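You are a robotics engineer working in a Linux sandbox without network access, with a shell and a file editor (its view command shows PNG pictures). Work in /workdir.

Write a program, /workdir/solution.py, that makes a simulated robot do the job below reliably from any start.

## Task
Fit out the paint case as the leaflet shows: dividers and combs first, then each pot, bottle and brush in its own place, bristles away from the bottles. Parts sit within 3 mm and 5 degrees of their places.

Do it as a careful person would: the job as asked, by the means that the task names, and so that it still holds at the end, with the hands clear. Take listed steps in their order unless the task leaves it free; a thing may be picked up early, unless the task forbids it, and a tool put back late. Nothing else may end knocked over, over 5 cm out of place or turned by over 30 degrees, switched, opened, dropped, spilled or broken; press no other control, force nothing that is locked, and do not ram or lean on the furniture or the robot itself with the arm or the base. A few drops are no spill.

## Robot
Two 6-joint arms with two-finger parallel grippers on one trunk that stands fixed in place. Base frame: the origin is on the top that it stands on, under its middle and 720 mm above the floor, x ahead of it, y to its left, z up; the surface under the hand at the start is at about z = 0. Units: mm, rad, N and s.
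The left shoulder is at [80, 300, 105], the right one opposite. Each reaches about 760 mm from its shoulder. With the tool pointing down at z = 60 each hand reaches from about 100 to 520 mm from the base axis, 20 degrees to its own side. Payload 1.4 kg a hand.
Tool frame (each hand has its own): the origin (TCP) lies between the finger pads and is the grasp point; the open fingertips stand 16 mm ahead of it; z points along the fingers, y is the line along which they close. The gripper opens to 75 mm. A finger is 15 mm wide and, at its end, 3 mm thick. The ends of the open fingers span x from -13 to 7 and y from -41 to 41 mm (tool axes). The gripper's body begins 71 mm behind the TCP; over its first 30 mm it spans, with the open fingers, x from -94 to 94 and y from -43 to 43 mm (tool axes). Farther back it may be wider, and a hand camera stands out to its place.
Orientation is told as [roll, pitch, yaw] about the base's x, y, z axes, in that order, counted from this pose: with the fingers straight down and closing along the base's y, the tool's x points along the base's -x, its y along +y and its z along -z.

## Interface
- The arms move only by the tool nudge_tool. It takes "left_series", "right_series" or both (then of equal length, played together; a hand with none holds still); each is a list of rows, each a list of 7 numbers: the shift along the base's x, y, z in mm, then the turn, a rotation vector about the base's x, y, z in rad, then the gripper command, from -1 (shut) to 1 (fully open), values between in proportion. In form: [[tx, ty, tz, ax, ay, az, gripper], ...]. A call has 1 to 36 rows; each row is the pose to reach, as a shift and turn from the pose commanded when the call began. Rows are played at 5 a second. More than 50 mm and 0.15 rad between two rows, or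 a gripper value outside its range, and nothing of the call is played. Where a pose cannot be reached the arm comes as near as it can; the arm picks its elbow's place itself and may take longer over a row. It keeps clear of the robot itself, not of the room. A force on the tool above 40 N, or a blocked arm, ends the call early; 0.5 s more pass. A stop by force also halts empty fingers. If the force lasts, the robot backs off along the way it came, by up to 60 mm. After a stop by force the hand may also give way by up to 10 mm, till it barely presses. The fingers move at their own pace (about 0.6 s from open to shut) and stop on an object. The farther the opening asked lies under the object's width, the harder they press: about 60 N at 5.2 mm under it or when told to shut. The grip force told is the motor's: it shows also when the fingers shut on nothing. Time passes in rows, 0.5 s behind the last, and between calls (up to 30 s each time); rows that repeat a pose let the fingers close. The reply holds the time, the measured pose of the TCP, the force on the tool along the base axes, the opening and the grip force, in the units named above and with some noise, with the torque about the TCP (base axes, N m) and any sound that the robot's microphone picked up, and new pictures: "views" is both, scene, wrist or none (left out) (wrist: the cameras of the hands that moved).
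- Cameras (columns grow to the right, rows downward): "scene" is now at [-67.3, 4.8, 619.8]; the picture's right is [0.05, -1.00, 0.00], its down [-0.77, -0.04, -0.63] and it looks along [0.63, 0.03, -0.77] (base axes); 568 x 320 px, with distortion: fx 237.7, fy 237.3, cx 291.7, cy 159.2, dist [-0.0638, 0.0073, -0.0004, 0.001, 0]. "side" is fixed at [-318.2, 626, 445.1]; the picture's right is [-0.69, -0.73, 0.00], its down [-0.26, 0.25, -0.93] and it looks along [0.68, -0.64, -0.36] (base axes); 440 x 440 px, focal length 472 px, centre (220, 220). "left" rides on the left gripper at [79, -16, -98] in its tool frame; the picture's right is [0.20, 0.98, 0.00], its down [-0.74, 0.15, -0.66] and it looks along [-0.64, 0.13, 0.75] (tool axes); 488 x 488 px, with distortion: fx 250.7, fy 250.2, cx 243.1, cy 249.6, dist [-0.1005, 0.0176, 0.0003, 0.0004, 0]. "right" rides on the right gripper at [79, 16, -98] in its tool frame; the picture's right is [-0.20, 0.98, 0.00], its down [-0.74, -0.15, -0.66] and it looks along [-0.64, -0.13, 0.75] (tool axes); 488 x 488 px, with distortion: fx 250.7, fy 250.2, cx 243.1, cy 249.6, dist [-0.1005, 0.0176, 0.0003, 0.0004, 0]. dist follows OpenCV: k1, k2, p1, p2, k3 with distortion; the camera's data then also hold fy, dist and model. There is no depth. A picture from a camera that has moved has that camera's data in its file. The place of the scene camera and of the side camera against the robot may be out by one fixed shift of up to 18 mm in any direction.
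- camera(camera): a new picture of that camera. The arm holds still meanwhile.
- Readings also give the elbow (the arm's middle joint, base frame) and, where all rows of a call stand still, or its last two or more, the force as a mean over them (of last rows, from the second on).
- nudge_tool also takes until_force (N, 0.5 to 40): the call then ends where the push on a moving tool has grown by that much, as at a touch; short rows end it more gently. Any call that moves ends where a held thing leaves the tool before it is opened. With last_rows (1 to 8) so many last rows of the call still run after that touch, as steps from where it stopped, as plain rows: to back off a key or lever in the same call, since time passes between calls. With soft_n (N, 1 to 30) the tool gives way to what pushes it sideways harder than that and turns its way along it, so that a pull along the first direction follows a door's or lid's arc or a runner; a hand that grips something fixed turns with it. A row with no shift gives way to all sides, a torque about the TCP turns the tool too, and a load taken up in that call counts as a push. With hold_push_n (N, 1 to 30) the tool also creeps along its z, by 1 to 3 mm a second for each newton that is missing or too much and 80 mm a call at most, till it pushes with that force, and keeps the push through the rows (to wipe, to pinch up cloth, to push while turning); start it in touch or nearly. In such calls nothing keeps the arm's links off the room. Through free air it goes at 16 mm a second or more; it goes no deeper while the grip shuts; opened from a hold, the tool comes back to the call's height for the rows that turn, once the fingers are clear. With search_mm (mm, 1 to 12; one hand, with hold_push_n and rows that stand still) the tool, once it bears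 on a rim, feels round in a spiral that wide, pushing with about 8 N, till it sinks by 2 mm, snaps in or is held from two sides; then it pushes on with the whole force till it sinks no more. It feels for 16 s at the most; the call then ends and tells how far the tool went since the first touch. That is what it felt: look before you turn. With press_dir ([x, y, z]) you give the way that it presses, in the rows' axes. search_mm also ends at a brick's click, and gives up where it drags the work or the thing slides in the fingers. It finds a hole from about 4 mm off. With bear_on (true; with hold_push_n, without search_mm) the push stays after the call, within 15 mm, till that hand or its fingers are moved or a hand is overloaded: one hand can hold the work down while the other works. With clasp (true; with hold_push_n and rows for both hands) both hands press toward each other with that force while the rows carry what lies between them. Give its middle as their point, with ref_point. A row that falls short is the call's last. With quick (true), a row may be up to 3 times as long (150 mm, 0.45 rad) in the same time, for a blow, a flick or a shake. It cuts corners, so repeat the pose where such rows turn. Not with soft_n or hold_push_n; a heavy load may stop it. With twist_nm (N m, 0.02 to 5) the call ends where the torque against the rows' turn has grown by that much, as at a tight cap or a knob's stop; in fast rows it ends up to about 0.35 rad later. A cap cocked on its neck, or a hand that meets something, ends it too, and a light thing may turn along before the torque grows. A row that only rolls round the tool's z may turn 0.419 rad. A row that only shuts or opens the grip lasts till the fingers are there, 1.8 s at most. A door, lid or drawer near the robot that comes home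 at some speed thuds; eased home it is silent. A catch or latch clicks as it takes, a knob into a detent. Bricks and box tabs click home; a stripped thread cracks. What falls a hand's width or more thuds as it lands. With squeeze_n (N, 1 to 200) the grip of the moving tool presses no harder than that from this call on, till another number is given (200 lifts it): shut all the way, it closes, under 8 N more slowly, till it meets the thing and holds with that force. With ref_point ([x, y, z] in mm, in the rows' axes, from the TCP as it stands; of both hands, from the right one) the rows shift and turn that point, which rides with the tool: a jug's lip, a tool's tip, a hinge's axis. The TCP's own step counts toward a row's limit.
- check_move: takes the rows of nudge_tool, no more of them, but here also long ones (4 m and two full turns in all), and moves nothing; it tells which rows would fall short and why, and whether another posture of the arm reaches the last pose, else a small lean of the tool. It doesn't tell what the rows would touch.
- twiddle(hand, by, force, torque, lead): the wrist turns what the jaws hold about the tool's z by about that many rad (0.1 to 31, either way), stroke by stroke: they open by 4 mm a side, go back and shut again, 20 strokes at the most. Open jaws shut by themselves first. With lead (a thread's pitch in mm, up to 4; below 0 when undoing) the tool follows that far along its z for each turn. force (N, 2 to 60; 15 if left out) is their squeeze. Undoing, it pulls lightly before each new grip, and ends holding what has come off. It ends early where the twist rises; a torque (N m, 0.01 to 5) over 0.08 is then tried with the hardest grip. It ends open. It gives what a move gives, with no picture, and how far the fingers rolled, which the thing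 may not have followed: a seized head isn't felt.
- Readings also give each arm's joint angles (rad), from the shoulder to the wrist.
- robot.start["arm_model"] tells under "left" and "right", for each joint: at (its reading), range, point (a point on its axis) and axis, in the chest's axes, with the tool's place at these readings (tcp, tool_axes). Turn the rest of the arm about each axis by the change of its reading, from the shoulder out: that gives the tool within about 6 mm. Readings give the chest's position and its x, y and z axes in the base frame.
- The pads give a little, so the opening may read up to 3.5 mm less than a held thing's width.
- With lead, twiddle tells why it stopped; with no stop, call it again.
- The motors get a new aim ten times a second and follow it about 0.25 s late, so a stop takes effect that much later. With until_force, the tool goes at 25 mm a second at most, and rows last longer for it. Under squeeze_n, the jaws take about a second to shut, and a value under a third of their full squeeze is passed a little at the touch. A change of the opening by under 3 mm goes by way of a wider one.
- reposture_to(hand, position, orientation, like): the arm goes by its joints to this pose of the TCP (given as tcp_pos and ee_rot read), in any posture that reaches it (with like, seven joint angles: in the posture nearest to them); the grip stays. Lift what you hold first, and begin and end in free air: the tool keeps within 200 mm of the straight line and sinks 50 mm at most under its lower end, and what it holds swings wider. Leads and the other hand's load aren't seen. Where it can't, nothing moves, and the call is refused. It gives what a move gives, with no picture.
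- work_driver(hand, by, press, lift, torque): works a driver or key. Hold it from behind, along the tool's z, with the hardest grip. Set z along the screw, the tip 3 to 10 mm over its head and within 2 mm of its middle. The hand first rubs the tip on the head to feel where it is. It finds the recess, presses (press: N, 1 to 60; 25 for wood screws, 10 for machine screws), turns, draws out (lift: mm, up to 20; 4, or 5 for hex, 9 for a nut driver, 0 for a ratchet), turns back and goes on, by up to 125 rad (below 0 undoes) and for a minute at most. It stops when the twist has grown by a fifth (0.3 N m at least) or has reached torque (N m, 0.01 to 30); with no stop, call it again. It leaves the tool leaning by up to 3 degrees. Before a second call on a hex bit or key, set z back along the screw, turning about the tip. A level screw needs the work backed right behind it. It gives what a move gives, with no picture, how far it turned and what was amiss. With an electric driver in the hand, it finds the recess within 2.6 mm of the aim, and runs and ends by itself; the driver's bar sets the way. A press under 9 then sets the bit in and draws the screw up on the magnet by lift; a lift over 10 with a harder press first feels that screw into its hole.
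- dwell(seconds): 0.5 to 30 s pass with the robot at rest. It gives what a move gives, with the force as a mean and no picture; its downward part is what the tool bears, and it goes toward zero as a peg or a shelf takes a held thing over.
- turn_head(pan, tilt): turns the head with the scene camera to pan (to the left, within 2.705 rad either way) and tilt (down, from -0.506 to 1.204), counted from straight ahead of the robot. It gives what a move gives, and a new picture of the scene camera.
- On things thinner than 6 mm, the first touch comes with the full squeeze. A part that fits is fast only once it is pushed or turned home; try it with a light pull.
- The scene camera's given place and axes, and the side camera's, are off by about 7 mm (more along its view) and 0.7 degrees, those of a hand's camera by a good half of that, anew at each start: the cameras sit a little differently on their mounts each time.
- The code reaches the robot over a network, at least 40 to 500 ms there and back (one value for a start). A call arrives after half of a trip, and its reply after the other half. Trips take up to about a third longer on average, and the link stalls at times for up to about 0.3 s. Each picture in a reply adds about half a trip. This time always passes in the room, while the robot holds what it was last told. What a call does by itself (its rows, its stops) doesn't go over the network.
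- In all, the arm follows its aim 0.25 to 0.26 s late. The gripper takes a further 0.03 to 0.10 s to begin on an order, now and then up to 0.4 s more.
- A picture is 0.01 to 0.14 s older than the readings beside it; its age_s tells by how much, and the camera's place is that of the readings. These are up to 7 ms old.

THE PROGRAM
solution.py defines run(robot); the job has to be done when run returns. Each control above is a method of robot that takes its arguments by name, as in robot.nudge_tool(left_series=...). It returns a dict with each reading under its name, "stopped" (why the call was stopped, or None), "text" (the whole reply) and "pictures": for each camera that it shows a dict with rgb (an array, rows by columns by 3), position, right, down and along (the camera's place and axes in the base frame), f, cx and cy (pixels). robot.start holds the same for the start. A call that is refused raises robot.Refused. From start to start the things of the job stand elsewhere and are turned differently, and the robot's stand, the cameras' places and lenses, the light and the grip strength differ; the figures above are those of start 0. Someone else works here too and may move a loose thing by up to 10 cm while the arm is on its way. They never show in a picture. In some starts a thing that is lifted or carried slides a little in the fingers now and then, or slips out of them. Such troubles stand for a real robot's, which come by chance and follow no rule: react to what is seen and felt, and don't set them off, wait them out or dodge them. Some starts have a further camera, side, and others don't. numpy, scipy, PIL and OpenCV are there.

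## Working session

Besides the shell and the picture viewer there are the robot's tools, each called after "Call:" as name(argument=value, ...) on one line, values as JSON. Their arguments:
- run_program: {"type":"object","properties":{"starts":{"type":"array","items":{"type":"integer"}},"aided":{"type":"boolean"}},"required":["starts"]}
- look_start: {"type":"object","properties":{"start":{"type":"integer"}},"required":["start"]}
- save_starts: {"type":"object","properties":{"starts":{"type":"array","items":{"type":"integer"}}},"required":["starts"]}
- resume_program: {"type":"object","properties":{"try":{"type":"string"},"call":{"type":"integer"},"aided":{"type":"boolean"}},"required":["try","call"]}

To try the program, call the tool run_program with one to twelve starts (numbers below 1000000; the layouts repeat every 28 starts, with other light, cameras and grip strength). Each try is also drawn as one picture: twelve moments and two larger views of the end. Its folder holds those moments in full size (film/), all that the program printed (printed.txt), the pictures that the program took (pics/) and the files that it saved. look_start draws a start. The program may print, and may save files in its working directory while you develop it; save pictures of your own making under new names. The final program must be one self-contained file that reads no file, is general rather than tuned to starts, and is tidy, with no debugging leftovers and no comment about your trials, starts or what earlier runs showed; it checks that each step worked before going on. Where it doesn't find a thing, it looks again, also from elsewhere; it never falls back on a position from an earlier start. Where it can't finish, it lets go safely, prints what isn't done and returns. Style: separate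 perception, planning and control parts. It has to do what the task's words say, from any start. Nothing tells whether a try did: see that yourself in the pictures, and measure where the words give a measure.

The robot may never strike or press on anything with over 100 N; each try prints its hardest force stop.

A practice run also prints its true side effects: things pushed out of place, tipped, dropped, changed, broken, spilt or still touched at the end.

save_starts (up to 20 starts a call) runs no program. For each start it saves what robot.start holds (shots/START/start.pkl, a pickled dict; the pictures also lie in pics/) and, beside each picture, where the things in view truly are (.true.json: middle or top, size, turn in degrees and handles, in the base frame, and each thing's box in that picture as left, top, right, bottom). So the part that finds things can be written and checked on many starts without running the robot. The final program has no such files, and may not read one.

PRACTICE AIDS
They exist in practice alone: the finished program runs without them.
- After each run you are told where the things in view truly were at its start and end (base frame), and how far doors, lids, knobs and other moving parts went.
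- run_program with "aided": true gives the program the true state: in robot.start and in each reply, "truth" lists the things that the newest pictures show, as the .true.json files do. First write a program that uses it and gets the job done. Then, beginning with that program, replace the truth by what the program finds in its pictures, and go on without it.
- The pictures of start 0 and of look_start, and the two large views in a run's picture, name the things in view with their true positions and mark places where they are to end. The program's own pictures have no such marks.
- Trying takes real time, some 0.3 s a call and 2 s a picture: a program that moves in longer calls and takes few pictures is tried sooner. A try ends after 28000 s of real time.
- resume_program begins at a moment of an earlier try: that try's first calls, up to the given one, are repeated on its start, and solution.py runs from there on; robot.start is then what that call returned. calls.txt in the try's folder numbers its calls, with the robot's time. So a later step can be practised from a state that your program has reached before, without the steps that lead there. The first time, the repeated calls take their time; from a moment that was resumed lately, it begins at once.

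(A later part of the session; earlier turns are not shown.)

```bash
cd /workdir && ls && wc -l src/* && cat src/10* src/20* src/30*
```

```text
dev
pics
runs
shots
solution.py
src
src_bak1
src_bak2
start0
v
  179 src/10_geometry.py
  165 src/20_shapes.py
  165 src/30_models.py
  183 src/40_view.py
  195 src/45_locate.py
   69 src/50_calibration.py
  122 src/55_world.py
  306 src/60_planning.py
  146 src/70_control.py
  486 src/80_job.py
 2016 total
"""Fits out the paint case: dividers, combs, pots, bottles and brushes.

Parts of the program:
  geometry    frames, the arm's kinematics and the shapes of the things
  perception  finds the things in pictures and calibrates the arms on the case
  planning    chooses hands, grips, viewpoints and clear paths
  control     moves the arms, grips, and feels the parts into their places
  job         the order of work, its checks and its second attempts

Units are mm, rad and N. Poses are 4 x 4 matrices. The case's frame has its origin
under its middle, x towards its back wall and y to the left.
"""
import collections
import itertools

import cv2
import numpy as np
from scipy.optimize import least_squares
from scipy.spatial import ConvexHull, cKDTree
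from scipy.spatial.transform import Rotation

# =============================================================================
# Geometry: frames
# =============================================================================

X, Y, Z = np.eye(3)
RANDOM = np.random.default_rng(0)


def rot(vector):
    """The rotation matrix of a rotation vector."""
    return cv2.Rodrigues(np.asarray(vector, float))[0]


def rotvec(matrix):
    return Rotation.from_matrix(matrix[:3, :3]).as_rotvec()


def frame(position=(0, 0, 0), rotation=np.eye(3)):
    pose = np.eye(4)
    pose[:3, :3], pose[:3, 3] = rotation, position
    return pose


def planar(x, y, yaw=0.0, z=0.0):
    return frame((x, y, z), rot(yaw * Z))


def heading(pose):
    return np.arctan2(pose[1, 0] - pose[0, 1], pose[0, 0] + pose[1, 1])


def inverse(pose):
    return frame(-pose[:3, :3].T @ pose[:3, 3], pose[:3, :3].T)


def apply(pose, points):
    return np.asarray(points) @ pose[:3, :3].T + pose[:3, 3]


def twist(motion, pivot=(0, 0, 0)):
    """A shift motion[:3] and a turn motion[3:] about the pivot."""
    turn = rot(motion[3:])
    return frame(np.add(pivot, motion[:3]) - turn @ pivot, turn)


def difference(a, b):
    """Shift and rotation vector that lead from pose a to pose b."""
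    return np.r_[b[:3, 3] - a[:3, 3], rotvec(b[:3, :3] @ a[:3, :3].T)]


def between(a, b, share):
    return twist(difference(a, b) * share, a[:3, 3]) @ a


def raised(pose, height):
    return frame(height * Z) @ pose


def levelled(pose, height):
    return planar(*pose[:2, 3], heading(pose), height)


def norm(vectors):
    return np.sqrt(np.square(vectors).sum(-1))


def unit(vectors):
    return vectors / np.maximum(norm(vectors), 1e-9)[..., None]


def grid(*axes):
    return np.stack(np.meshgrid(*axes, indexing="ij"), -1).reshape(-1, len(axes)).astype(float)


def circle(count, phase=0.0):
    angles = phase + np.arange(count) * 2 * np.pi / count
    return np.c_[np.cos(angles), np.sin(angles), np.zeros(count)]


def spread(a, b, spacing):
    """Evenly spaced points on the line from a to b, short of its ends."""
    a, b = np.asarray(a, float), np.asarray(b, float)
    count = max(1, int(norm(b - a) / spacing))
    return a + (b - a) * ((np.arange(count) + 0.5) / count)[:, None]


# =============================================================================
# Geometry: the arms (the right one mirrors the left one)
# =============================================================================

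HANDS = ("left", "right")
MIRROR = {"left": np.eye(4), "right": np.diag([1.0, -1, 1, 1])}
ARM_BASE = np.array([60.0, 300, 105])
SHOULDER_OUT, UPPER_ARM, FOREARM, ELBOW_BEND, WRIST_LINK = 20.0, 264.0, 252.3, 0.24, 74.0
TCP_FROM_WRIST = np.array([44.0, 0, 166.3])
JOINT_RANGE = np.array([[-2.583, 3.019], [-1.536, 2.059], [0.3, 3.054],
                        [-1.536, 1.536], [0.035, 3.107], [-2.059, 2.059]])
JOINT_STIFFNESS = np.array([80.0, 80, 80, 10, 10, 10]) * 1000  # N mm / rad
JOINT_PLAY = np.array([4, 9, 5, 4.5, 5.5, 5.5]) / 1000  # how far friction lets a joint trail its aim
HOME = np.array([0, 0.45, 1.29, 1.41, np.pi / 2, 0])
FULL_OPENING = 75.0
POINTING_DOWN = np.diag([-1.0, 1, -1])
CAMERA_MOUNT = {"left": frame((78.62, -16.31, -97.6), rot((-0.5995, -0.4881, 1.3036))),
                "right": frame((78.62, 16.31, -97.6), rot((-0.5149, -0.6325, 1.6899)))}


def chain(q, hand):
    """The tool's pose, and a point on each joint's axis."""
    swing = rot(-q[0] * Z)
    pitch = np.cumsum(q[1:4]) - (0, ELBOW_BEND, 0)
    links = np.c_[np.sin(pitch), np.zeros(3), np.cos(pitch)] * [[UPPER_ARM], [FOREARM], [WRIST_LINK]]
    joints = ARM_BASE + np.cumsum(np.vstack([0 * X, SHOULDER_OUT * X, links, 0 * X]), 0) @ swing.T
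    turn = swing @ rot(pitch[2] * Y) @ rot((np.pi / 2 - q[4]) * X) @ rot(-q[5] * Z)
    mirror = MIRROR[hand]
    return mirror @ frame(joints[5] + turn @ TCP_FROM_WRIST, turn) @ mirror, apply(mirror, joints)


def forward(q, hand):
    return chain(q, hand)[0]


def jacobian(q, hand, point):
    """The motion of the tool about a point in its frame, for each joint."""
    here = forward(q, hand) @ frame(point)
    return np.array([difference(here, forward(q + 1e-4 * e, hand) @ frame(point)) for e in np.eye(6)]).T / 1e-4


def joint_angles(pose, hand):
    """The elbow-up posture for a tool pose, or None beyond the arm's length."""
    pose = MIRROR[hand] @ pose @ MIRROR[hand]
    across, along = pose[:3, 0], pose[:3, 2]
    wrist = pose[:3, 3] - pose[:3, :3] @ TCP_FROM_WRIST - ARM_BASE
    azimuth = np.arctan2(wrist[1], wrist[0])
    outward = np.array([np.cos(azimuth), np.sin(azimuth), 0])
    sideways = np.array([-outward[1], outward[0], 0])
    pitch = np.arctan2(along @ outward, along[2]) % (2 * np.pi)
    front = np.sin(pitch) * Z - np.cos(pitch) * outward
    u = wrist @ outward - SHOULDER_OUT - WRIST_LINK * np.sin(pitch)
    v = wrist[2] - WRIST_LINK * np.cos(pitch)
    cosine = (u * u + v * v - UPPER_ARM ** 2 - FOREARM ** 2) / (2 * UPPER_ARM * FOREARM)
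    if abs(cosine) >= 1:
        return None
    bend = np.arccos(cosine)
    shoulder = np.arctan2(u, v) - np.arctan2(FOREARM * np.sin(bend), UPPER_ARM + FOREARM * cosine)
    elbow = bend + ELBOW_BEND
    return np.array([-azimuth, shoulder, elbow, pitch - shoulder - elbow,
                     np.arccos(np.clip(-along @ sideways, -1, 1)),
                     np.arctan2(-pose[:3, 1] @ front, -across @ front)])


def joint_margin(q):
    return -1.0 if q is None else min((q - JOINT_RANGE[:, 0]).min(), (JOINT_RANGE[:, 1] - q).min())


def hand_pose(position, yaw=0.0, lean=0.0, roll=0.0):
    """A pose with the fingers down, leaning towards the direction yaw."""
    return frame(position, rot(yaw * Z) @ rot(-lean * Y) @ rot(roll * X) @ POINTING_DOWN)


# =============================================================================
# Geometry: shapes
# =============================================================================

BEVEL = 0.17  # how far inside its sharp edge a wooden edge shows


class Solid:
    """A union of convex pieces, each given by its corners."""

    def __init__(self, corner_sets):
        self.corner_sets = [np.asarray(corners, float) for corners in corner_sets]
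        faces = [np.unique(ConvexHull(corners).equations.round(6), axis=0) for corners in self.corner_sets]
        most = max(map(len, faces))
        self.planes = np.array([np.resize(planes, (most, 4)) for planes in faces])
        self.corners = np.vstack(self.corner_sets)
        low, high = self.corners.min(0), self.corners.max(0)
        self.middle, self.size = (low + high) / 2, high - low
        self.radius = norm(self.size) / 2
        self.paint = {}

    def painted(self, rule):
        """Colours the surface: rule is a colour's name, or gives one for each point (x, y, z)."""
        points = self.cloud(np.clip(self.radius / 12, 4, 20))
        names = np.array([rule if isinstance(rule, str) else rule(*point) for point in points])
        self.paint = {name: points[names == name] for name in dict.fromkeys(names) if name}
        return self

    def distance(self, points):
        """Distance from the surface, negative inside; it errs on the short side."""
        levels = self.planes[..., :3] @ points.T + self.planes[..., 3:]
        return levels.max(1).min(0)

    def hides(self, eye, points, grow=-0.05):
        """Whether the solid, grown by so much, lies between the eye and each point."""
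        rays, centre = points - eye, self.middle - eye
        hidden = centre @ centre - (rays @ centre) ** 2 / (rays * rays).sum(1) < (self.radius + 2 * grow + 1) ** 2
        if hidden.any():
            rate = self.planes[..., :3] @ rays[hidden].T
            room = grow - self.planes[..., :3] @ eye - self.planes[..., 3]
            reach = room[..., None] / np.where(np.abs(rate) < 1e-9, 1e-9, rate)
            enter = np.where(rate <= -1e-9, reach, -np.inf).max(1)
            leave = np.where(rate > -1e-9, reach, np.inf).min(1)
            hidden[hidden] = ((enter < leave) & (enter < 1) & (leave > 0)).any(0)
        return hidden

    def cloud(self, spacing):
        """Points that cover the edges and faces."""
        points = []
        for corners in self.corner_sets:
            for a, b, c in corners[ConvexHull(corners).simplices]:
                steps = int(max(norm(b - a), norm(c - a), norm(c - b)) / spacing * 1.5) + 1
                weights = grid(*[np.linspace(0, 1, steps + 1)] * 2)
                points.append(a + weights[weights.sum(1) < 1.001] @ (b - a, c - a))
        points = np.vstack(points)
        points = np.vstack([self.corners, points[RANDOM.permutation(len(points))]])
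        return points[np.unique(np.floor((points - self.middle) / spacing), axis=0, return_index=True)[1]]


class Blocks(Solid):
    """Boxes with boxes cut out of them, each as ((x0, x1), (y0, y1), (z0, z1))."""

    def __init__(self, boxes, cuts=(), rings=(), spacing=3.0):
        boxes, cuts = (np.array(b, float).reshape(-1, 3, 2) for b in (boxes, cuts))
        self.marks = [np.unique(np.r_[boxes[:, axis].ravel(), cuts[:, axis].ravel()]) for axis in range(3)]
        self.filled = np.zeros([len(marks) + 1 for marks in self.marks], bool)
        for group, value in ((boxes, True), (cuts, False)):
            for box in group:
                self.filled[tuple(slice(*(np.searchsorted(m, span) + 1)) for m, span in zip(self.marks, box))] = value
        super().__init__([grid(*box) for box in self._pieces()])
        rows = [(point, unit(b - a)) for a, b in self._edges() for point in spread(a, b, min(spacing, norm(b - a) / 4.5))]
        for x, y, z, radius in rings:
            rows += [((x, y, z) + radius * out, np.cross(Z, out)) for out in circle(36)]
        self.edge_points, self.edge_directions = np.array(rows).transpose(1, 0, 2)
        inward = sum(np.outer(self.distance(self.edge_points + 0.1 * way) < 0, way) for way in grid(*[(-1, 1)] * 3))
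        self.bevelled = self.edge_points + BEVEL * np.sign(inward)

    def _pieces(self):
        left = self.filled.copy()
        while left.any():
            low = np.array(np.unravel_index(left.argmax(), left.shape))
            high = low + 1
            for step in np.eye(3, dtype=int):
                while self.filled[tuple(map(slice, low, high + step))].all():
                    high = high + step
            left[tuple(map(slice, low, high))] = False
            yield [(marks[a - 1], marks[b - 1]) for marks, a, b in zip(self.marks, low, high)]

    def _edges(self):
        """The two ends of each edge: an odd number of the four cells round it is filled."""
        for a in range(3):
            b, c = (a + 1) % 3, (a + 2) % 3
            cells = self.filled.transpose(a, b, c)
            odd = cells[:, :-1, :-1] ^ cells[:, 1:, :-1] ^ cells[:, :-1, 1:] ^ cells[:, 1:, 1:]
            for j, k in np.ndindex(odd.shape[1:]):
                for ends in self.marks[a][np.flatnonzero(np.diff(odd[:, j, k]))].reshape(-1, 2):
                    edge = np.zeros((2, 3))
                    edge[:, a], edge[:, b], edge[:, c] = ends, self.marks[b][j], self.marks[c][k]
                    yield edge

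    def edges(self, eye):
        """Points and directions of the edges that the eye sees."""
        seen = ~self.hides(eye, self.edge_points)
        return self.bevelled[seen], self.edge_directions[seen]


class Turned(Solid):
    """A body of revolution, from convex runs of (radius, height), with the rings that show on it.

    Its axis is z, turned by the given rotation.
    """

    def __init__(self, runs, rings, turn=np.eye(3), spacing=2.5):
        super().__init__([np.vstack([r * circle(16) + z * Z for r, z in run]) @ turn.T for run in runs])
        self.runs, self.turn, self.spacing = runs, turn, spacing
        outward = [circle(max(40, int(2 * np.pi * radius / spacing))) for radius, _ in rings]
        self.ring_points = np.vstack([radius * out + z * Z for (radius, z), out in zip(rings, outward)])
        self.ring_directions = np.cross(Z, np.vstack(outward))

    def edges(self, eye):
        points, directions = [self.ring_points], [self.ring_directions]
        x, y, height = eye @ self.turn
        for run in self.runs:
            for (r0, z0), (r1, z1) in zip(run, run[1:]):
                cosine = (r0 + (r1 - r0) / (z1 - z0) * (height - z0)) / max(np.hypot(x, y), 1e-6)
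                for side in (-1, 1) if abs(cosine) < 1 else ():
                    out = circle(1, np.arctan2(y, x) + side * np.arccos(cosine))[0]
                    a, b = r0 * out + z0 * Z, r1 * out + z1 * Z
                    points.append(spread(a, b, self.spacing))
                    directions.append(np.tile(unit(b - a), (len(points[-1]), 1)))
        points, directions = np.vstack(points) @ self.turn.T, np.vstack(directions) @ self.turn.T
        seen = ~self.hides(eye, points)
        return points[seen], directions[seen]


class Group:
    """Several shapes, each with its pose, taken as one."""

    def __init__(self, members):
        self.members = members
        self.corner_sets = [apply(pose, corners) for shape, pose in members for corners in shape.corner_sets]
        low, high = np.vstack(self.corner_sets).min(0), np.vstack(self.corner_sets).max(0)
        self.middle, self.size, self.radius = (low + high) / 2, high - low, norm(high - low) / 2
        self.paint = {}
        for shape, pose in members:
            for name, points in shape.paint.items():
                self.paint[name] = np.vstack([self.paint.get(name, np.zeros((0, 3))), apply(pose, points)])

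    def hides(self, eye, points, grow=-0.05, but=None):
        hidden = np.zeros(len(points), bool)
        for shape, pose in (member for member in self.members if member is not but):
            back = inverse(pose)
            hidden[~hidden] = shape.hides(apply(back, eye), apply(back, points[~hidden]), grow)
        return hidden

    def edges(self, eye):
        points, directions = [], []
        for member in self.members:
            shape, pose = member
            own, along = shape.edges(apply(inverse(pose), eye))
            seen = ~self.hides(eye, apply(pose, own), -1.5 * BEVEL, but=member)
            points.append(apply(pose, own[seen]))
            directions.append(along[seen] @ pose[:3, :3].T)
        return np.vstack(points), np.vstack(directions)

# =============================================================================
# Geometry: the things of the job, and the robot's bulk
# =============================================================================

ANY = (-200, 200)
RIM, FLOOR, GROOVE_FLOOR, BLOCK_TOP = 44.0, 12.0, 5.0, 30.0
LONG_SLOT = 36.8
CROSS_SLOTS = (90, 45, 0, -45, -90)
GROOVES = (60, -35)
POT_CELLS = {"red": 113.6, "orange": 67.5, "yellow": 22.5, "green": -22.5, "blue": -67.5, "purple": -113.6}
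BOTTLE_HOLES = {"brown": -8.1, "oil": -59.1}
BRUSH_NOTCHES = {"black": 3, "blue": -21, "green": -45, "red": -69}


def about(middle, width):
    return middle - width / 2, middle + width / 2


def post(*levels):
    """An upright convex body from (x, y, z, radius) levels."""
    return np.vstack([(x, y, z) + radius * circle(12) for x, y, z, radius in levels])


CASE = Blocks([[(-95, 95), (-145, 145), (0, RIM)]],
              [[(-85, 85), (-88, 135), (FLOOR, 60)], [(17.8, 85), (-135, 135), (FLOOR, 60)],
               [(-85, 85), (-135, 135), (BLOCK_TOP, 60)], [about(LONG_SLOT, 5.8), (-139.4, 139.4), (FLOOR, 60)],
               *[[(17.8, 89.4), about(y, 5.8), (FLOOR, 60)] for y in CROSS_SLOTS],
               *[[(-81.4, 15.4), about(y, 12.8), (GROOVE_FLOOR, 60)] for y in GROOVES]],
              [(x, -111, BLOCK_TOP, 16.6) for x in BOTTLE_HOLES.values()]).painted("red wood")
LONG_DIVIDER = Blocks([[(-139, 139), (-2.5, 2.5), (0, 30)]],
                      [[about(x, 5.8), ANY, (14.6, 60)] for x in CROSS_SLOTS]).painted("pale wood")
SHORT_DIVIDER = Blocks([[(-33.5, 33.5), (-2.5, 2.5), (0, 30)]],
                       [[about(-18.5, 5.8), ANY, (-9, 15.4)]], spacing=2).painted("pale wood")
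COMB = Blocks([[(-48, 48), (-6, 6), (0, 30)]],
              [[about(x, 11), ANY, (21, 60)] for x in (-36, -12, 12, 36)], spacing=2.5).painted("dark wood")
STAND = Blocks([[(-30, 30), (-16, 16), (0, 13.5)]], [[ANY, (-3.4, 3.4), (5, 60)]]).painted("pale wood")
RACK_SLOTS = (72, 36, 0, -36, -72)
RACK = Blocks([[(-32, 32), (-84, 84), (0, 13.5)]],
              [[ANY, about(y, 6.8), (5, 60)] for y in RACK_SLOTS]).painted("wood")
BRUSH_SEATS = [planar(2.9, y, 0, 20) for y in (-54, -18, 18, 54)]
BRUSH_RACK = Blocks([[(-58.3, 41.5), (-68, 68), (0, 5)], *[[about(x, 10), (-68, 68), (0, 20)] for x in (-53.3, 36.5)]],
                    [[ANY, about(seat[1, 3], 10), (15.6, 60)] for seat in BRUSH_SEATS]).painted("wood")


def pot_shape(colour):
    shape = Turned([[(17.2, 0), (18.1, 2.5), (18.1, 41), (17.7, 43)], [(17.7, 43), (17.7, 55.5), (14.8, 56.4)]],
                   [(17.3, 0.4), (17.72, 43.3), (17.8, 55.5), (14.87, 56.45)])
    return shape.painted(lambda x, y, z: colour if z < 42 or np.hypot(x, y) < 14 else "black" if z > 44 else "")


def bottle_shape(colour, cap):
    shape = Turned([[(15.2, 0), (16.1, 2.5), (16.1, 50), (7.6, 60)], [(10.4, 60), (10.4, 74)]],
                   [(15.4, 0.4), (10.45, 60.2), (10.5, 73.8)])
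    return shape.painted(lambda x, y, z: cap if z > 61 else colour if z < 52 else "")


def brush_shape(colour=""):
    """Its axis is x, with the bristles towards +x."""
    neck = {"red": 1.4, "blue": 3.4, "black": 4.1}.get(colour, 2.8)
    shape = Turned([[(1.9, -95), (4.25, -72), (4.3, 49), (neck, 70)], [(neck, 70), (neck + 0.75, 78), (0.55, 95)]],
                   [(1.9, -95), (4.35, 44), (neck, 70)], turn=rot(np.pi / 2 * Y))
    return shape.painted(lambda x, y, z: colour if x < 42 else "pale wood" if 72 < x < 88 else "")


def leaflet_shape():
    """The leaning sheet, with the origin under the middle of its foot."""
    sheet = Blocks([[(0, 1.5), (-210, 210), (0, 297)]], spacing=8).painted("white")
    return Group([(sheet, frame(rotation=rot(0.436 * Y)))])


LEAFLET = leaflet_shape()
LEAFLET_ROOM = Solid([[(x, y, z) for y in (-210, 210) for x, z in ((0, 0), (126, 270), (200, 0), (200, 270))]])

FINGER_LEVELS = ((15.5, -4, 2.6), (-12, -26, 7.4), (-50, -48, 24), (-62, -52, 26))  # z, far x, thickness
FINGERS = {side: Solid([[(x, side * y, z) for z, far, thick in levels for x in (far, 7) for y in (0, thick)]
                        for levels in (FINGER_LEVELS[:2], FINGER_LEVELS[1:])]) for side in (-1, 1)}
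PALM = Solid([grid((-90, 9), (-48, 48), (-60, -85)), post((-44, 0, -85, 34), (-44, 0, -195, 34))])
TRUNK = Solid([post((0, 0, 0, 52), (0, 0, 50, 52), (0, 0, 105, 36)), post((0, 0, 100, 24), (-130, 0, 560, 24)),
               *[post((60, y, 0, 38), (60, y, 60, 38)) for y in (-300, 300)],
               *[grid((24, 96), about(y, 202), (0, 3)) for y in (-300, 300)]])
WALL = Solid([grid((660, 900), (-900, 900), (0, 900))])
NEXT_DOOR = Solid([grid((80, 400), (-1200, -610), (0, 280))])  # the next workplace's leaflet, from the case
SHOULDER, SHOULDER_ROOM = ({hand: Solid([post((60, y, 45, 55 + gap), (60, y, 165 + gap, 60 + gap))])
                            for hand, y in zip(HANDS, (300, -300))} for gap in (0, 22))


def gripper_shape(opening):
    fingers = [(shape, frame(side * opening / 2 * Y)) for side, shape in FINGERS.items()]
    return Group([*fingers, (PALM, np.eye(4))])


def arm_shape(q, hand):
    tool, joints = chain(q, hand)
    ball = np.vstack([np.eye(3), -np.eye(3), unit(grid(*[(-1, 1)] * 3))])
    ends = [*joints[:5], apply(tool, (-20, 0, -40))]
    return Solid([np.vstack([a + 48 * ball, b + 48 * ball]) for a, b in zip(ends, ends[1:])])


class Thing:
    """Something on the table. Its seat is its pose in its holder (a thing or an arm), or in the world.

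    It is sure once it has been seen from close by, till something tells otherwise.
    """

    def __init__(self, name, shape, turns=1, kind=""):
        self.name, self.shape, self.turns, self.kind = name, shape, turns, kind
        self.symmetries = [planar(0, 0, 2 * np.pi * k / turns) for k in range(turns)]
        if kind == "brush":
            self.symmetries = [frame(rotation=rot(roll * X)) for roll in (0, 0.2, -0.2, 0.4, -0.4)]
        self.rest = -shape.corners[:, 2].min()
        self.holder = self.seat = None
        self.sure = False

    @property
    def known(self):
        return self.seat is not None and (self.holder is None or self.holder.known)

    @property
    def pose(self):
        return self.seat if self.holder is None else self.holder.pose @ self.seat

    def put(self, pose, holder=None):
        self.holder, self.seat = holder, pose if holder is None else inverse(holder.pose) @ pose


class Part(Thing):
    """A thing to be fitted.

    places: its pose in the case, or several to choose from. width: between the fingers.
    grips: the points at which it may be gripped, with their costs.
    mouth: the height in the case of its origin as it begins to enter its place.
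    """

    def __init__(self, name, kind, shape, places, turns, width, grips, mouth):
        super().__init__(name, shape, turns, kind)
        self.places, self.width, self.grips, self.mouth = places, width, grips, mouth
        self.round = turns > 2
        self.bulk = shape.cloud(8)
        self.loose = kind in ("pot", "brush")  # its place leaves it more room than the job does
        self.place, self.fitted = places[0], False
        self.grip = None  # the tool's pose in its frame, as planned
        self.origin = None, None  # the holder and the seat that it was taken from
        self.trim = np.zeros(2)  # how far beside its place to aim


def leaflet_parts():
    """The parts in the order of the leaflet's steps."""
    across = np.pi / 2
    parts = [Part("long divider", "long", LONG_DIVIDER, [planar(LONG_SLOT, 0, across, FLOOR)], 2, 5,
                  {(x, 0, 28): 0.3 * (abs(x) > 45) for x in (-22.5, 22.5, -67.5, 67.5)}, RIM)]
    parts += [Part(f"short divider {k + 1}", "short", SHORT_DIVIDER,
                   [planar(LONG_SLOT + 18.5, y, 0, FLOOR) for y in CROSS_SLOTS], 1, 5, {(3, 0, 29): 0}, RIM)
              for k in range(5)]
    parts += [Part(f"comb {k + 1}", "comb", COMB, [planar(-33, y, 0, GROOVE_FLOOR) for y in GROOVES], 2, 12,
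                   {(0, 0, 26): 0}, FLOOR) for k in range(2)]
    parts += [Part(f"{colour} pot", "pot", pot_shape(colour), [planar(62.1, y, 0, FLOOR)], 24, 36,
                   {(0, 0, 56): 0, (0, 0, 47): 0.8}, RIM)
              for colour, y in POT_CELLS.items()]
    parts += [Part(f"{colour} bottle", "bottle", bottle_shape(colour, cap), [planar(x, -111, 0, FLOOR)], 24, 32,
                   {(0, 0, 50): 0}, BLOCK_TOP) for (colour, x), cap in zip(BOTTLE_HOLES.items(), ("black", "white"))]
    parts += [Part(f"{colour} brush", "brush", brush_shape(colour), [planar(x, 23.5, across, 30.4)], 1, 8.8,
                   {(-10, 0, 8): 0, (14, 0, 8): 0.2, (-10, 0, 13): 2.5}, 37.0) for colour, x in BRUSH_NOTCHES.items()]
    return parts
```

```bash
cd /workdir && cat src/60*
```

```text
# =============================================================================
# Planning: room to move
# =============================================================================

AMPLE = 40.0
FINGER_BULK = {side: shape.cloud(6) for side, shape in FINGERS.items()}
PALM_BULK = PALM.cloud(18)
TUCKED = np.array([0, 0.05, 1.55, 1.4, np.pi / 2, 0])
PARKED = np.array([-2.2, 0.5, 1.15, 1.4, np.pi / 2, 0])


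class Room:
    """Tells how far an arm, with its load, keeps from everything else while the other arm is parked."""

    def __init__(self, world, arm, opening, load=None, seat=None, without=()):
        self.arm = arm
        other = arm.other
        solids = [*world.solids([load, *without]), *world.bounds, (SHOULDER[arm.hand], SAME),
                  (SHOULDER_ROOM[other.hand], SAME), (arm_shape(PARKED, other.hand), SAME)]
        self.solids = [(shape, inverse(pose), apply(pose, shape.middle), shape is SHOULDER[arm.hand])
                       for shape, pose in solids]
        camera = CAMERA_MOUNT[arm.hand][:3, 3]
        bracket = np.linspace(camera + (3, 0, -3), (0, 0, -110), 4)
        plain = [points + side * opening / 2 * Y for side, points in FINGER_BULK.items()] + [PALM_BULK]
        if load:
            plain.append(apply(seat, load.bulk))
        self.points = np.vstack([bracket, *plain])
        self.radii = np.r_[[20.0] * len(bracket), np.zeros(len(self.points) - len(bracket))]

    def at(self, q):
        joints = chain(q, self.arm.hand)[1]
        links = np.vstack([np.linspace(joints[2], joints[3], 5), joints[4]])
        points = np.vstack([apply(self.arm.calibration.tool(q), self.points), links])
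        radii = np.r_[self.radii, [42.0] * len(links)]
        least = min(AMPLE, (points[:, 2] - radii).min())
        for shape, back, middle, own in self.solids:
            near = norm(points - middle) - radii < shape.radius + least
            near[-len(links):] &= not own
            if near.any():
                least = min(least, (shape.distance(apply(back, points[near])) - radii[near]).min())
        return least

    def along(self, postures):
        return min(self.at(q) for q in postures)


def steps_between(a, b, hand, shift, turn):
    """Postures from a (left out) to b, no farther apart at the tool than shift and turn."""
    poses = [forward(q, hand) for q in np.linspace(a, b, 7)]
    motions = np.array([difference(*pair) for pair in zip(poses, poses[1:])])
    count = int(6 * max(norm(motions[:, :3]).max() / shift, norm(motions[:, 3:]).max() / turn)) + 1
    return list(np.linspace(a, b, count + 1)[1:])


def plan_route(room, goal):
    """Postures that lead from where the arm is to the goal: the shortest way that is clear, or else None."""
    start, hand, shoulder = room.arm.q, room.arm.hand, np.eye(6)[1]
    routes = [[start, goal]]
    for lift in (0.12, 0.25, 0.4):
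        routes.append([start, start - lift * shoulder, goal - lift * shoulder, goal])
    for lift in (0.12, 0.25, 0.4):
        tucks = [np.r_[q[0], TUCKED[1:]] - lift * shoulder for q in (start, goal)]
        routes.append([start, start - lift * shoulder, *tucks, goal - lift * shoulder, goal])
    ends = np.array([room.at(start), room.at(goal)])
    end_points = np.array([forward(q, hand)[:3, 3] for q in (start, goal)])
    shortfalls = []
    for route in routes:
        postures = [q for a, b in zip(route, route[1:]) for q in steps_between(a, b, hand, 20, 0.08)]
        wanted = [min(25, (ends + 0.15 * norm(end_points - forward(q, hand)[:3, 3])).min() - 2) for q in postures]
        shortfalls.append(max(want - room.at(q) for want, q in zip(wanted, postures)))
        if shortfalls[-1] <= 0:
            break
    return routes[int(np.argmin(shortfalls))][1:] if min(shortfalls) < 12 else None


# =============================================================================
# Planning: viewpoints, grips and stances
# =============================================================================

LEANS = (0.15, 0.0, 0.3, 0.45, 0.6, 0.75, 0.9, -0.2, -0.4)
LOOK_BACK = 60.0
HOVER = 30.0
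FINGER_GAP = 7.0
LIFT = 25.0
RELAY_COST = 3.0
Transfer = collections.namedtuple("Transfer", "cost arm grip source target relay")
NO_TRANSFER = Transfer(np.inf, None, None, None, None, False)


def strain(q):
    """How awkward a posture is; infinite where it is out of reach."""
    margin = joint_margin(q)
    if margin < 0.06:
        return np.inf
    return 10 * max(0.0, 0.3 - margin) ** 2 + 0.1 * abs(q[5]) + 0.2 * abs(q[4] - np.pi / 2) + 2 * max(0.0, q[0] - 1.2)


def backed_off(tool, distance):
    return tool @ frame(-distance * Z)


def viewpoints(world, arm, points, count, distance):
    """Differing postures, well clear of everything, in which the hand's camera sees the points from about so far."""
    room, mount = Room(world, arm, FULL_OPENING), arm.calibration.mount
    base, middle = arm.base * (1, 1, 0), points.mean(0)
    azimuth, span = np.arctan2(*(middle - base)[1::-1]), norm(middle - base)
    gripper, found = gripper_shape(FULL_OPENING), []
    for _ in range(900):
        radius = np.clip(span + RANDOM.uniform(-170, 30), 230, 520)
        position = base + radius * circle(1, azimuth + RANDOM.normal() * 0.2)[0] + RANDOM.uniform(125, 230) * Z
        tool = hand_pose(position, np.arctan2(*(middle - position)[1::-1]) + RANDOM.normal() * 0.5,
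                         RANDOM.uniform(-0.1, 0.7), RANDOM.normal() * 0.2)
        q = arm.calibration.joints(tool)
        if joint_margin(q) > 0.12:
            local = apply(inverse(tool @ mount), points)
            seen = (np.abs(local[:, :2]) < 0.9 * local[:, 2:]).all(1)
            seen &= ~gripper.hides(mount[:3, 3], apply(inverse(tool), points), 3.0)
            found.append((seen.mean() * min(1.0, distance / norm(local).mean()), q))
    chosen = []
    while found and len(chosen) < count:
        merits = [merit * min([0.7] + [norm(q - other) for other in chosen]) for merit, q in found]
        q = found.pop(int(np.argmax(merits)))[1]
        if room.at(q) > 30:
            chosen.append(q)
    return chosen


def grips_of(part):
    """The ways to grip a part: their costs, and the tool's pose in the part's frame."""
    return [(cost + 2 * (lean - LEANS[0]) ** 2, hand_pose(point, yaw, lean))
            for point, cost in part.grips.items() for yaw in (0, np.pi)[:2 - part.round] for lean in LEANS]


def best_stance(room, part, course, grip):
    """The cost and the best turn of a course of a part, which is gripped or let go at the course's first pose."""
    costs = []
    for symmetry in part.symmetries:
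        tools = [pose @ symmetry @ grip for pose in course]
        if strain(room.arm.calibration.joints(tools[0])) < np.inf:
            postures = [room.arm.calibration.joints(tool) for tool in (backed_off(tools[0], LOOK_BACK), *tools)]
            cost = max(map(strain, postures)) + sum(norm(postures[1] - snag) < 0.25 for snag in room.arm.snags)
            costs.append((cost, course[0] @ symmetry, postures))
    best = (np.inf, None)
    for cost, pose, postures in sorted(costs, key=lambda row: row[0]):
        if cost >= best[0]:
            break
        clear = room.along([*postures, *np.linspace(postures[0], postures[1], 5)[2:4]])
        cost += np.inf if clear < 0.2 else 0.04 * max(0.0, 8 - clear) ** 2
        best = min(best, (cost, pose), key=lambda row: row[0])
    return best


class MovePlanner:
    """Chooses the arm, the grip and the stances that bring a part to its place, or to a spot on the way."""

    def __init__(self, world, arms, part):
        self.world, self.part = world, part
        self.rooms = {arm: Room(world, arm, part.width + 2 * FINGER_GAP, without=[part]) for arm in arms}
        self.ways = sorted(((cost, arm, grip) for arm in arms for cost, grip in grips_of(part)), key=lambda way: way[0])

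    def standing(self, arm, grip, pose):
        return best_stance(self.rooms[arm], self.part, [pose, raised(pose, LIFT)], grip)

    def fitting(self, arm, grip):
        part, case = self.part, self.world.case.pose
        entry = way_in(part, part.place, side_of(arm, case @ part.place))[0].poses[0]
        return best_stance(self.rooms[arm], part, [case @ pose for pose in (part.place, entry, over(part, part.place))], grip)

    def direct(self):
        best = NO_TRANSFER
        for cost, arm, grip in self.ways:
            taking, source = self.standing(arm, grip, self.part.pose) if cost < best.cost else (np.inf, None)
            if cost + taking < best.cost:
                leaving, target = self.fitting(arm, grip)
                if cost + taking + leaving < best.cost:
                    best = Transfer(cost + taking + leaving, arm, grip, source, target, False)
        return best

    def relay(self):
        """A transfer to a free spot on the table from which the part can be fitted."""
        part = self.part
        ways = [way for way in self.ways if apply(way[2], FINGER_BULK[1])[:, 2].min() + part.rest > 0.3]

        def fittest(stance):
            rated = [(cost + own, arm, grip, pose) for cost, arm, grip in ways for own, pose in [stance(arm, grip)]]
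            return sorted((way for way in rated if way[0] < np.inf), key=lambda way: way[0])[:5]

        def rough(spot, cost, arm, grip, _):
            facing = planar(*spot[:2, 3], np.arctan2(*(spot[:3, 3] - arm.base)[1::-1])) if part.round else spot
            return cost + min(strain(arm.calibration.joints(raised(facing @ turn @ grip, 50))) for turn in turns)

        givers, takers = fittest(lambda arm, grip: self.standing(arm, grip, part.pose)), fittest(self.fitting)
        if not givers or not takers:
            return NO_TRANSFER
        turns = part.symmetries[:2 if part.turns == 2 else 1]
        spots = sorted(free_spots(self.world, part, 150),
                       key=lambda spot: sum(min(rough(spot, *way) for way in group) for group in (givers, takers)))
        best = NO_TRANSFER
        for spot in spots[:6]:
            onward = min(cost + self.standing(arm, grip, spot)[0] for cost, arm, grip, _ in takers)
            for cost, arm, grip, source in givers:
                leaving, target = self.standing(arm, grip, spot) if cost + onward < best.cost else (np.inf, None)
                if cost + leaving + onward < best.cost:
                    best = Transfer(cost + leaving + onward, arm, grip, source, target, True)
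        return best

    def best(self):
        direct = self.direct()
        relay = NO_TRANSFER if direct.cost < RELAY_COST + 1 else self.relay()
        return relay if relay.cost + RELAY_COST < direct.cost else direct


def plan_setting_down(world, part):
    """A free spot on the table, near the hand, where the held part can be stood; or else None."""
    arm = part.holder
    room = Room(world, arm, part.width + 2 * FINGER_GAP, without=[part])
    spots = sorted(free_spots(world, part, 150), key=lambda spot: norm(difference(part.pose, spot)[:2]))
    stances = [best_stance(room, part, [spot, raised(spot, LIFT)], part.grip) for spot in spots[:60]]
    return min([(np.inf, None), *stances], key=lambda stance: stance[0])[1]


def free_spots(world, part, count):
    """Poses on the table in which the part would stand well clear of all else."""
    solids = [(shape, inverse(pose)) for shape, pose in [*world.solids([part]), *world.bounds]]
    right, left = np.clip((-330, 480), *about(world.case.pose[1, 3], 2 * (WORKPLACE - 130 - part.shape.radius)))
    spots = []
    for x, y, yaw in RANDOM.uniform((120, right, -np.pi), (500, left, np.pi), (8 * count, 3)):
        pose = planar(x, y, yaw, part.rest)
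        bulk = apply(pose, part.bulk[::max(1, len(part.bulk) // 30)])
        if len(spots) < count and all(shape.distance(apply(back, bulk)).min() > 35 for shape, back in solids):
            spots.append(pose)
    return spots


def turned(thing, poses):
    return [pose @ symmetry for pose in poses for symmetry in thing.symmetries]


# =============================================================================
# Planning: the way into a place
# =============================================================================

# A step leads a part through poses in the case. It has worked once the part's point at mark is no more than
# slack too high. Until then it is begun anew, moved aside by each of the shifts.
Step = collections.namedtuple("Step", "poses mark slack shifts")


def side_of(arm, pose):
    return 1 if arm.base[1] > pose[1, 3] else -1


def over(part, place):
    return raised(place, part.mouth - place[2, 3] + HOVER)


def way_in(part, place, side):
    """The steps that lead a part well into its place; the first is in free air.

    A tight part goes in tipped, so that one edge finds the slot and the slope draws the rest after it.
    It is tipped towards the arm, whose side of the place is given. A soft arm that bears on something
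    drifts outward, so the outer corner leads.
    """
    axes = levelled(place, 0) if part.kind == "bottle" else planar(*place[:2, 3])
    corner = {"long": (-2.5, 139 * side, 0), "short": (33.5, 2.5 * side, 0), "comb": (48, 6 * side, 0),
              "bottle": (16, 0, 0)}.get(part.kind, (0, 0, 0))
    foot = raised(axes, place[2, 3])

    def about_corner(motion):
        return foot @ twist(np.array(motion, float), corner) @ inverse(foot)

    def at(height, x=0.0, y=0.0, tip_x=0.0, tip_y=0.0, yaw=0.0):
        """The corner so high above the mouth and so far aside; tips lower the +x end and the arm's side."""
        return about_corner((x, side * y, part.mouth + height - place[2, 3], -side * tip_y, tip_x, side * yaw)) @ place

    def step(*poses, mark=corner, slack=3.0, shifts=()):
        return Step(poses, apply(inverse(place) @ foot, mark), slack, shifts)

    def either_way(*motions):
        return [about_corner(size * sign * np.array(motion)) for size in (2, 4) for motion in motions for sign in (1, -1)]

    along_x, along_y = (1, 0, 0, 0, 0, 0), (0, 1, 0, 0, 0, 0)
    if part.kind == "long":
        far = (-2.5, -139 * side, 0)
        inward = [about_corner((x, -side * y, 0, 0, 0, 0)) for x, y in ((0, 2), (2, 1), (-2, 1), (4, 3), (-4, 3))]
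        return [step(at(3, 1.2, -2.2, -0.2, 0.045)),
                step(at(-6, 1.2, -2.2, -0.2, 0.045), slack=3.5, shifts=inward),
                step(at(-5, 0, 1.5, -0.16, 0.025), at(-5, 0, 1.5, -0.16, -0.01, 0.005), at(-8, 0, 1, -0.06, -0.01),
                     mark=far, slack=6, shifts=[about_corner((0, 2 * side, 0, 0, 0, 0)), *either_way((0, 0, 0, 0, 0, 0.004))]),
                step(at(-16), mark=far, slack=6)]
    if part.kind == "short":
        return [step(at(3, -2.2, -1.2, 0, 0.18)),
                step(at(-7.5, -2.2, -1.2, 0, 0.14), slack=4.2, shifts=either_way(along_y, along_x)),
                step(at(-10, -1), at(-14, 1.5), at(-24, 1), slack=4, shifts=either_way(along_x))]
    if part.kind == "comb":
        return [step(at(3, -2.5, -1.2, 0.045, 0.12)),
                step(at(-6.5, -2.5, -1.2, 0.045, 0.12), slack=4, shifts=either_way(along_y, along_x)),
                step(at(-6.5, 2, 0, 0.045, 0.06), at(-8.5, 1.5), mark=(-48, 0, 0), slack=5,
                     shifts=either_way(along_x, (0, 0, 0, 0, 0, 0.01)))]
    if part.kind == "bottle":
        return [step(at(3, -1.5, 0, 0.1)),
                step(at(-3, -1.5, 0, 0.1), at(-11, 0.5, 0, 0.06), slack=5, shifts=either_way(along_x, along_y))]
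    if part.kind == "pot":
        return [step(at(4)), step(at(-11), slack=5, shifts=either_way(along_y, along_x))]
    return [step(at(4)), step(at(-6), slack=3.5, shifts=either_way(along_x))]
```

```bash
cd /workdir && cat src/70*
```

```text
# =============================================================================
# Control: one arm
# =============================================================================

class Trouble(Exception):
    """A step didn't work out."""


def camera_pose(picture):
    u, _, v = np.linalg.svd(np.array([picture["right"], picture["down"], picture["along"]]).T)
    return frame(picture["position"], u @ v)


SHAKE = np.array([12, 28, 24, 20, 20, 16]) / 1000
FADING = (1, -0.85, 0.7, -0.55, 0.4, -0.2, 0)


class Arm:
    """Moves by joint angles. Its joints are soft springs with friction.

    A fading shake frees them from the friction, and an aim beyond a contact gives a known force.
    """

    known = sure = True  # as the holder of a part

    def __init__(self, robot, hand):
        self.robot, self.hand, self.other = robot, hand, None
        self.calibration, self.base = Calibration(hand), apply(MIRROR[hand], ARM_BASE)
        self.read(robot.start)
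        self.aim, self.opening = self.q, FULL_OPENING
        self.sag = np.zeros(6)  # aim less reading, in free air and without friction
        self.snags = []  # postures in which something went wrong

    def read(self, reply):
        turn = Rotation.from_euler("xyz", reply[f"{self.hand}_ee_rot"]).as_matrix() @ POINTING_DOWN
        self.q = joint_angles(frame(reply[f"{self.hand}_tcp_pos"], turn), self.hand)
        if self.q is None:
            self.q = np.delete(reply[f"{self.hand}_joint angles"], 2)
        self.width = reply[f"{self.hand}_width"]

    @property
    def pose(self):
        return self.calibration.tool(self.q)

    def joints(self, tool):
        q = self.calibration.joints(tool)
        if joint_margin(q) < 0.01:
            raise Trouble(f"the {self.hand} arm can't reach")
        return q

    def play(self, aims):
        while len(aims):
            here = forward(self.aim, self.hand)
            motions = np.array([difference(here, forward(q, self.hand)) for q in aims[:36]])
            count = min(len(motions), 1 + np.argmax(np.r_[norm(motions[:, 3:]), np.inf] > 1.2))
            rows = np.c_[motions[:count], np.full(count, 2 * self.opening / FULL_OPENING - 1)]
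            try:
                reply = self.robot.nudge_tool(**{f"{self.hand}_series": rows.tolist()})
            except self.robot.Refused as refusal:
                raise Trouble(f"a move of the {self.hand} arm was refused: {refusal}") from refusal
            self.read(reply)
            self.aim, aims = aims[count - 1], aims[count:]
            if reply["stopped"] or "out of reach" in reply["text"]:
                self.aim = self.q + self.sag
                raise Trouble(f"the {self.hand} arm was stopped: {reply['stopped'] or 'out of reach'}")

    def swing(self, aim):
        """A shake of all the joints that moves the fingertips as little as can be."""
        swings = grid(*[(-1, 1)] * 6) * SHAKE
        return swings[np.argmin(norm(swings @ jacobian(aim, self.hand, 25 * Z)[:3].T))]

    def travel(self, route):
        """Goes through postures in free air."""
        corners = [self.aim, *(q + self.sag for q in route)]
        aims = [q for a, b in zip(corners, corners[1:]) for q in steps_between(a, b, self.hand, 44, 0.135)]
        aims = np.array([self.aim, *aims, aims[-1], aims[-1]])
        self.play([*(aims[:-2] + 2 * aims[1:-1] + aims[2:]) / 4])
        if np.abs(route[-1] - self.q).max() > 0.06:
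            self.aim = self.q + self.sag
            raise Trouble(f"the {self.hand} arm fell short")

    def line(self, tools, pace):
        """Aims that lead straight through poses, by pace mm a row."""
        corners = [forward(q, self.hand) for q in (self.aim, *(self.joints(tool) + self.sag for tool in tools))]
        aims = []
        for start, end in zip(corners, corners[1:]):
            motion = difference(start, end)
            count = int(max(norm(motion[:3]), 80 * norm(motion[3:])) / pace) + 1
            aims += [joint_angles(between(start, end, (k + 1) / count), self.hand) for k in range(count)]
        if any(q is None for q in aims):
            raise Trouble(f"the {self.hand} arm can't reach")
        return np.array(aims)

    def glide(self, *tools, pace=10.0, shake=False):
        """Goes straight through poses, with each aim ahead of its joint by the friction."""
        aims = self.line(tools, pace)
        leads = JOINT_PLAY * np.clip(np.diff(aims, axis=0, prepend=[self.aim]) / 0.003, -1, 1)
        ending = aims[-1] + np.outer(FADING, self.swing(aims[-1])) if shake else aims[-1:] + leads[-1]
        self.play([*(aims + leads), *ending])

    def settle(self, *tools, within=(2, 2, 4), tries=3):
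        """Brings the tool to a pose in free air, by way of others, and shakes it till it is within (x, y, z) of it."""
        for count in range(tries):
            self.glide(*tools, shake=True)
            tools, miss = tools[-1:], difference(tools[-1], self.pose)
            if norm(miss * (1, 1, 0.5, 50, 50, 50)) > 10:
                raise Trouble(f"something is in the {self.hand} hand's way")
            self.sag = self.sag + (self.aim - self.q - self.sag) / (count + 1.5)
            if norm(miss[:3] / within) < 1:
                break

    def work(self, *tools, pace=4.0, strength=0.7):
        """Goes straight through poses while shaking gently, so that a part in touch slides and doesn't jam."""
        aims = self.line(tools, pace)
        aims = np.vstack([aims, np.tile(aims[-1], (len(FADING) - 1, 1))])
        shares = np.r_[(-1.0) ** np.arange(len(aims) - len(FADING), 0, -1), FADING]
        self.play(aims + strength * np.outer(shares, self.swing(aims[-1])))

    def lower(self, tool, most=8):
        """Goes down to a pose, and beyond it till something bears the load."""
        for depth in range(2, most + 1, 3):
            self.work(raised(tool, -depth))
            if self.pose[2, 3] - tool[2, 3] > 1.3 - depth:
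                break

    def back_off(self, distance):
        """Draws the hand back along its fingers, or else up, as far as the arm can."""
        for goal in (backed_off(self.pose, distance), raised(self.pose, distance), raised(self.pose, distance / 2)):
            if joint_margin(self.calibration.joints(goal)) > 0.02:
                self.glide(goal, pace=12)
                return

    def open_to(self, opening):
        self.opening = opening
        self.play([self.aim] * 2)

    def picture(self):
        """A picture from the hand, once the links have stopped swaying."""
        self.read(self.robot.dwell(seconds=0.5))
        return self.robot.camera(camera=self.hand)["pictures"][self.hand]

    def look(self):
        picture = self.picture()
        return View(picture, self.pose @ self.calibration.mount, [(gripper_shape(self.width), self.pose)])
```

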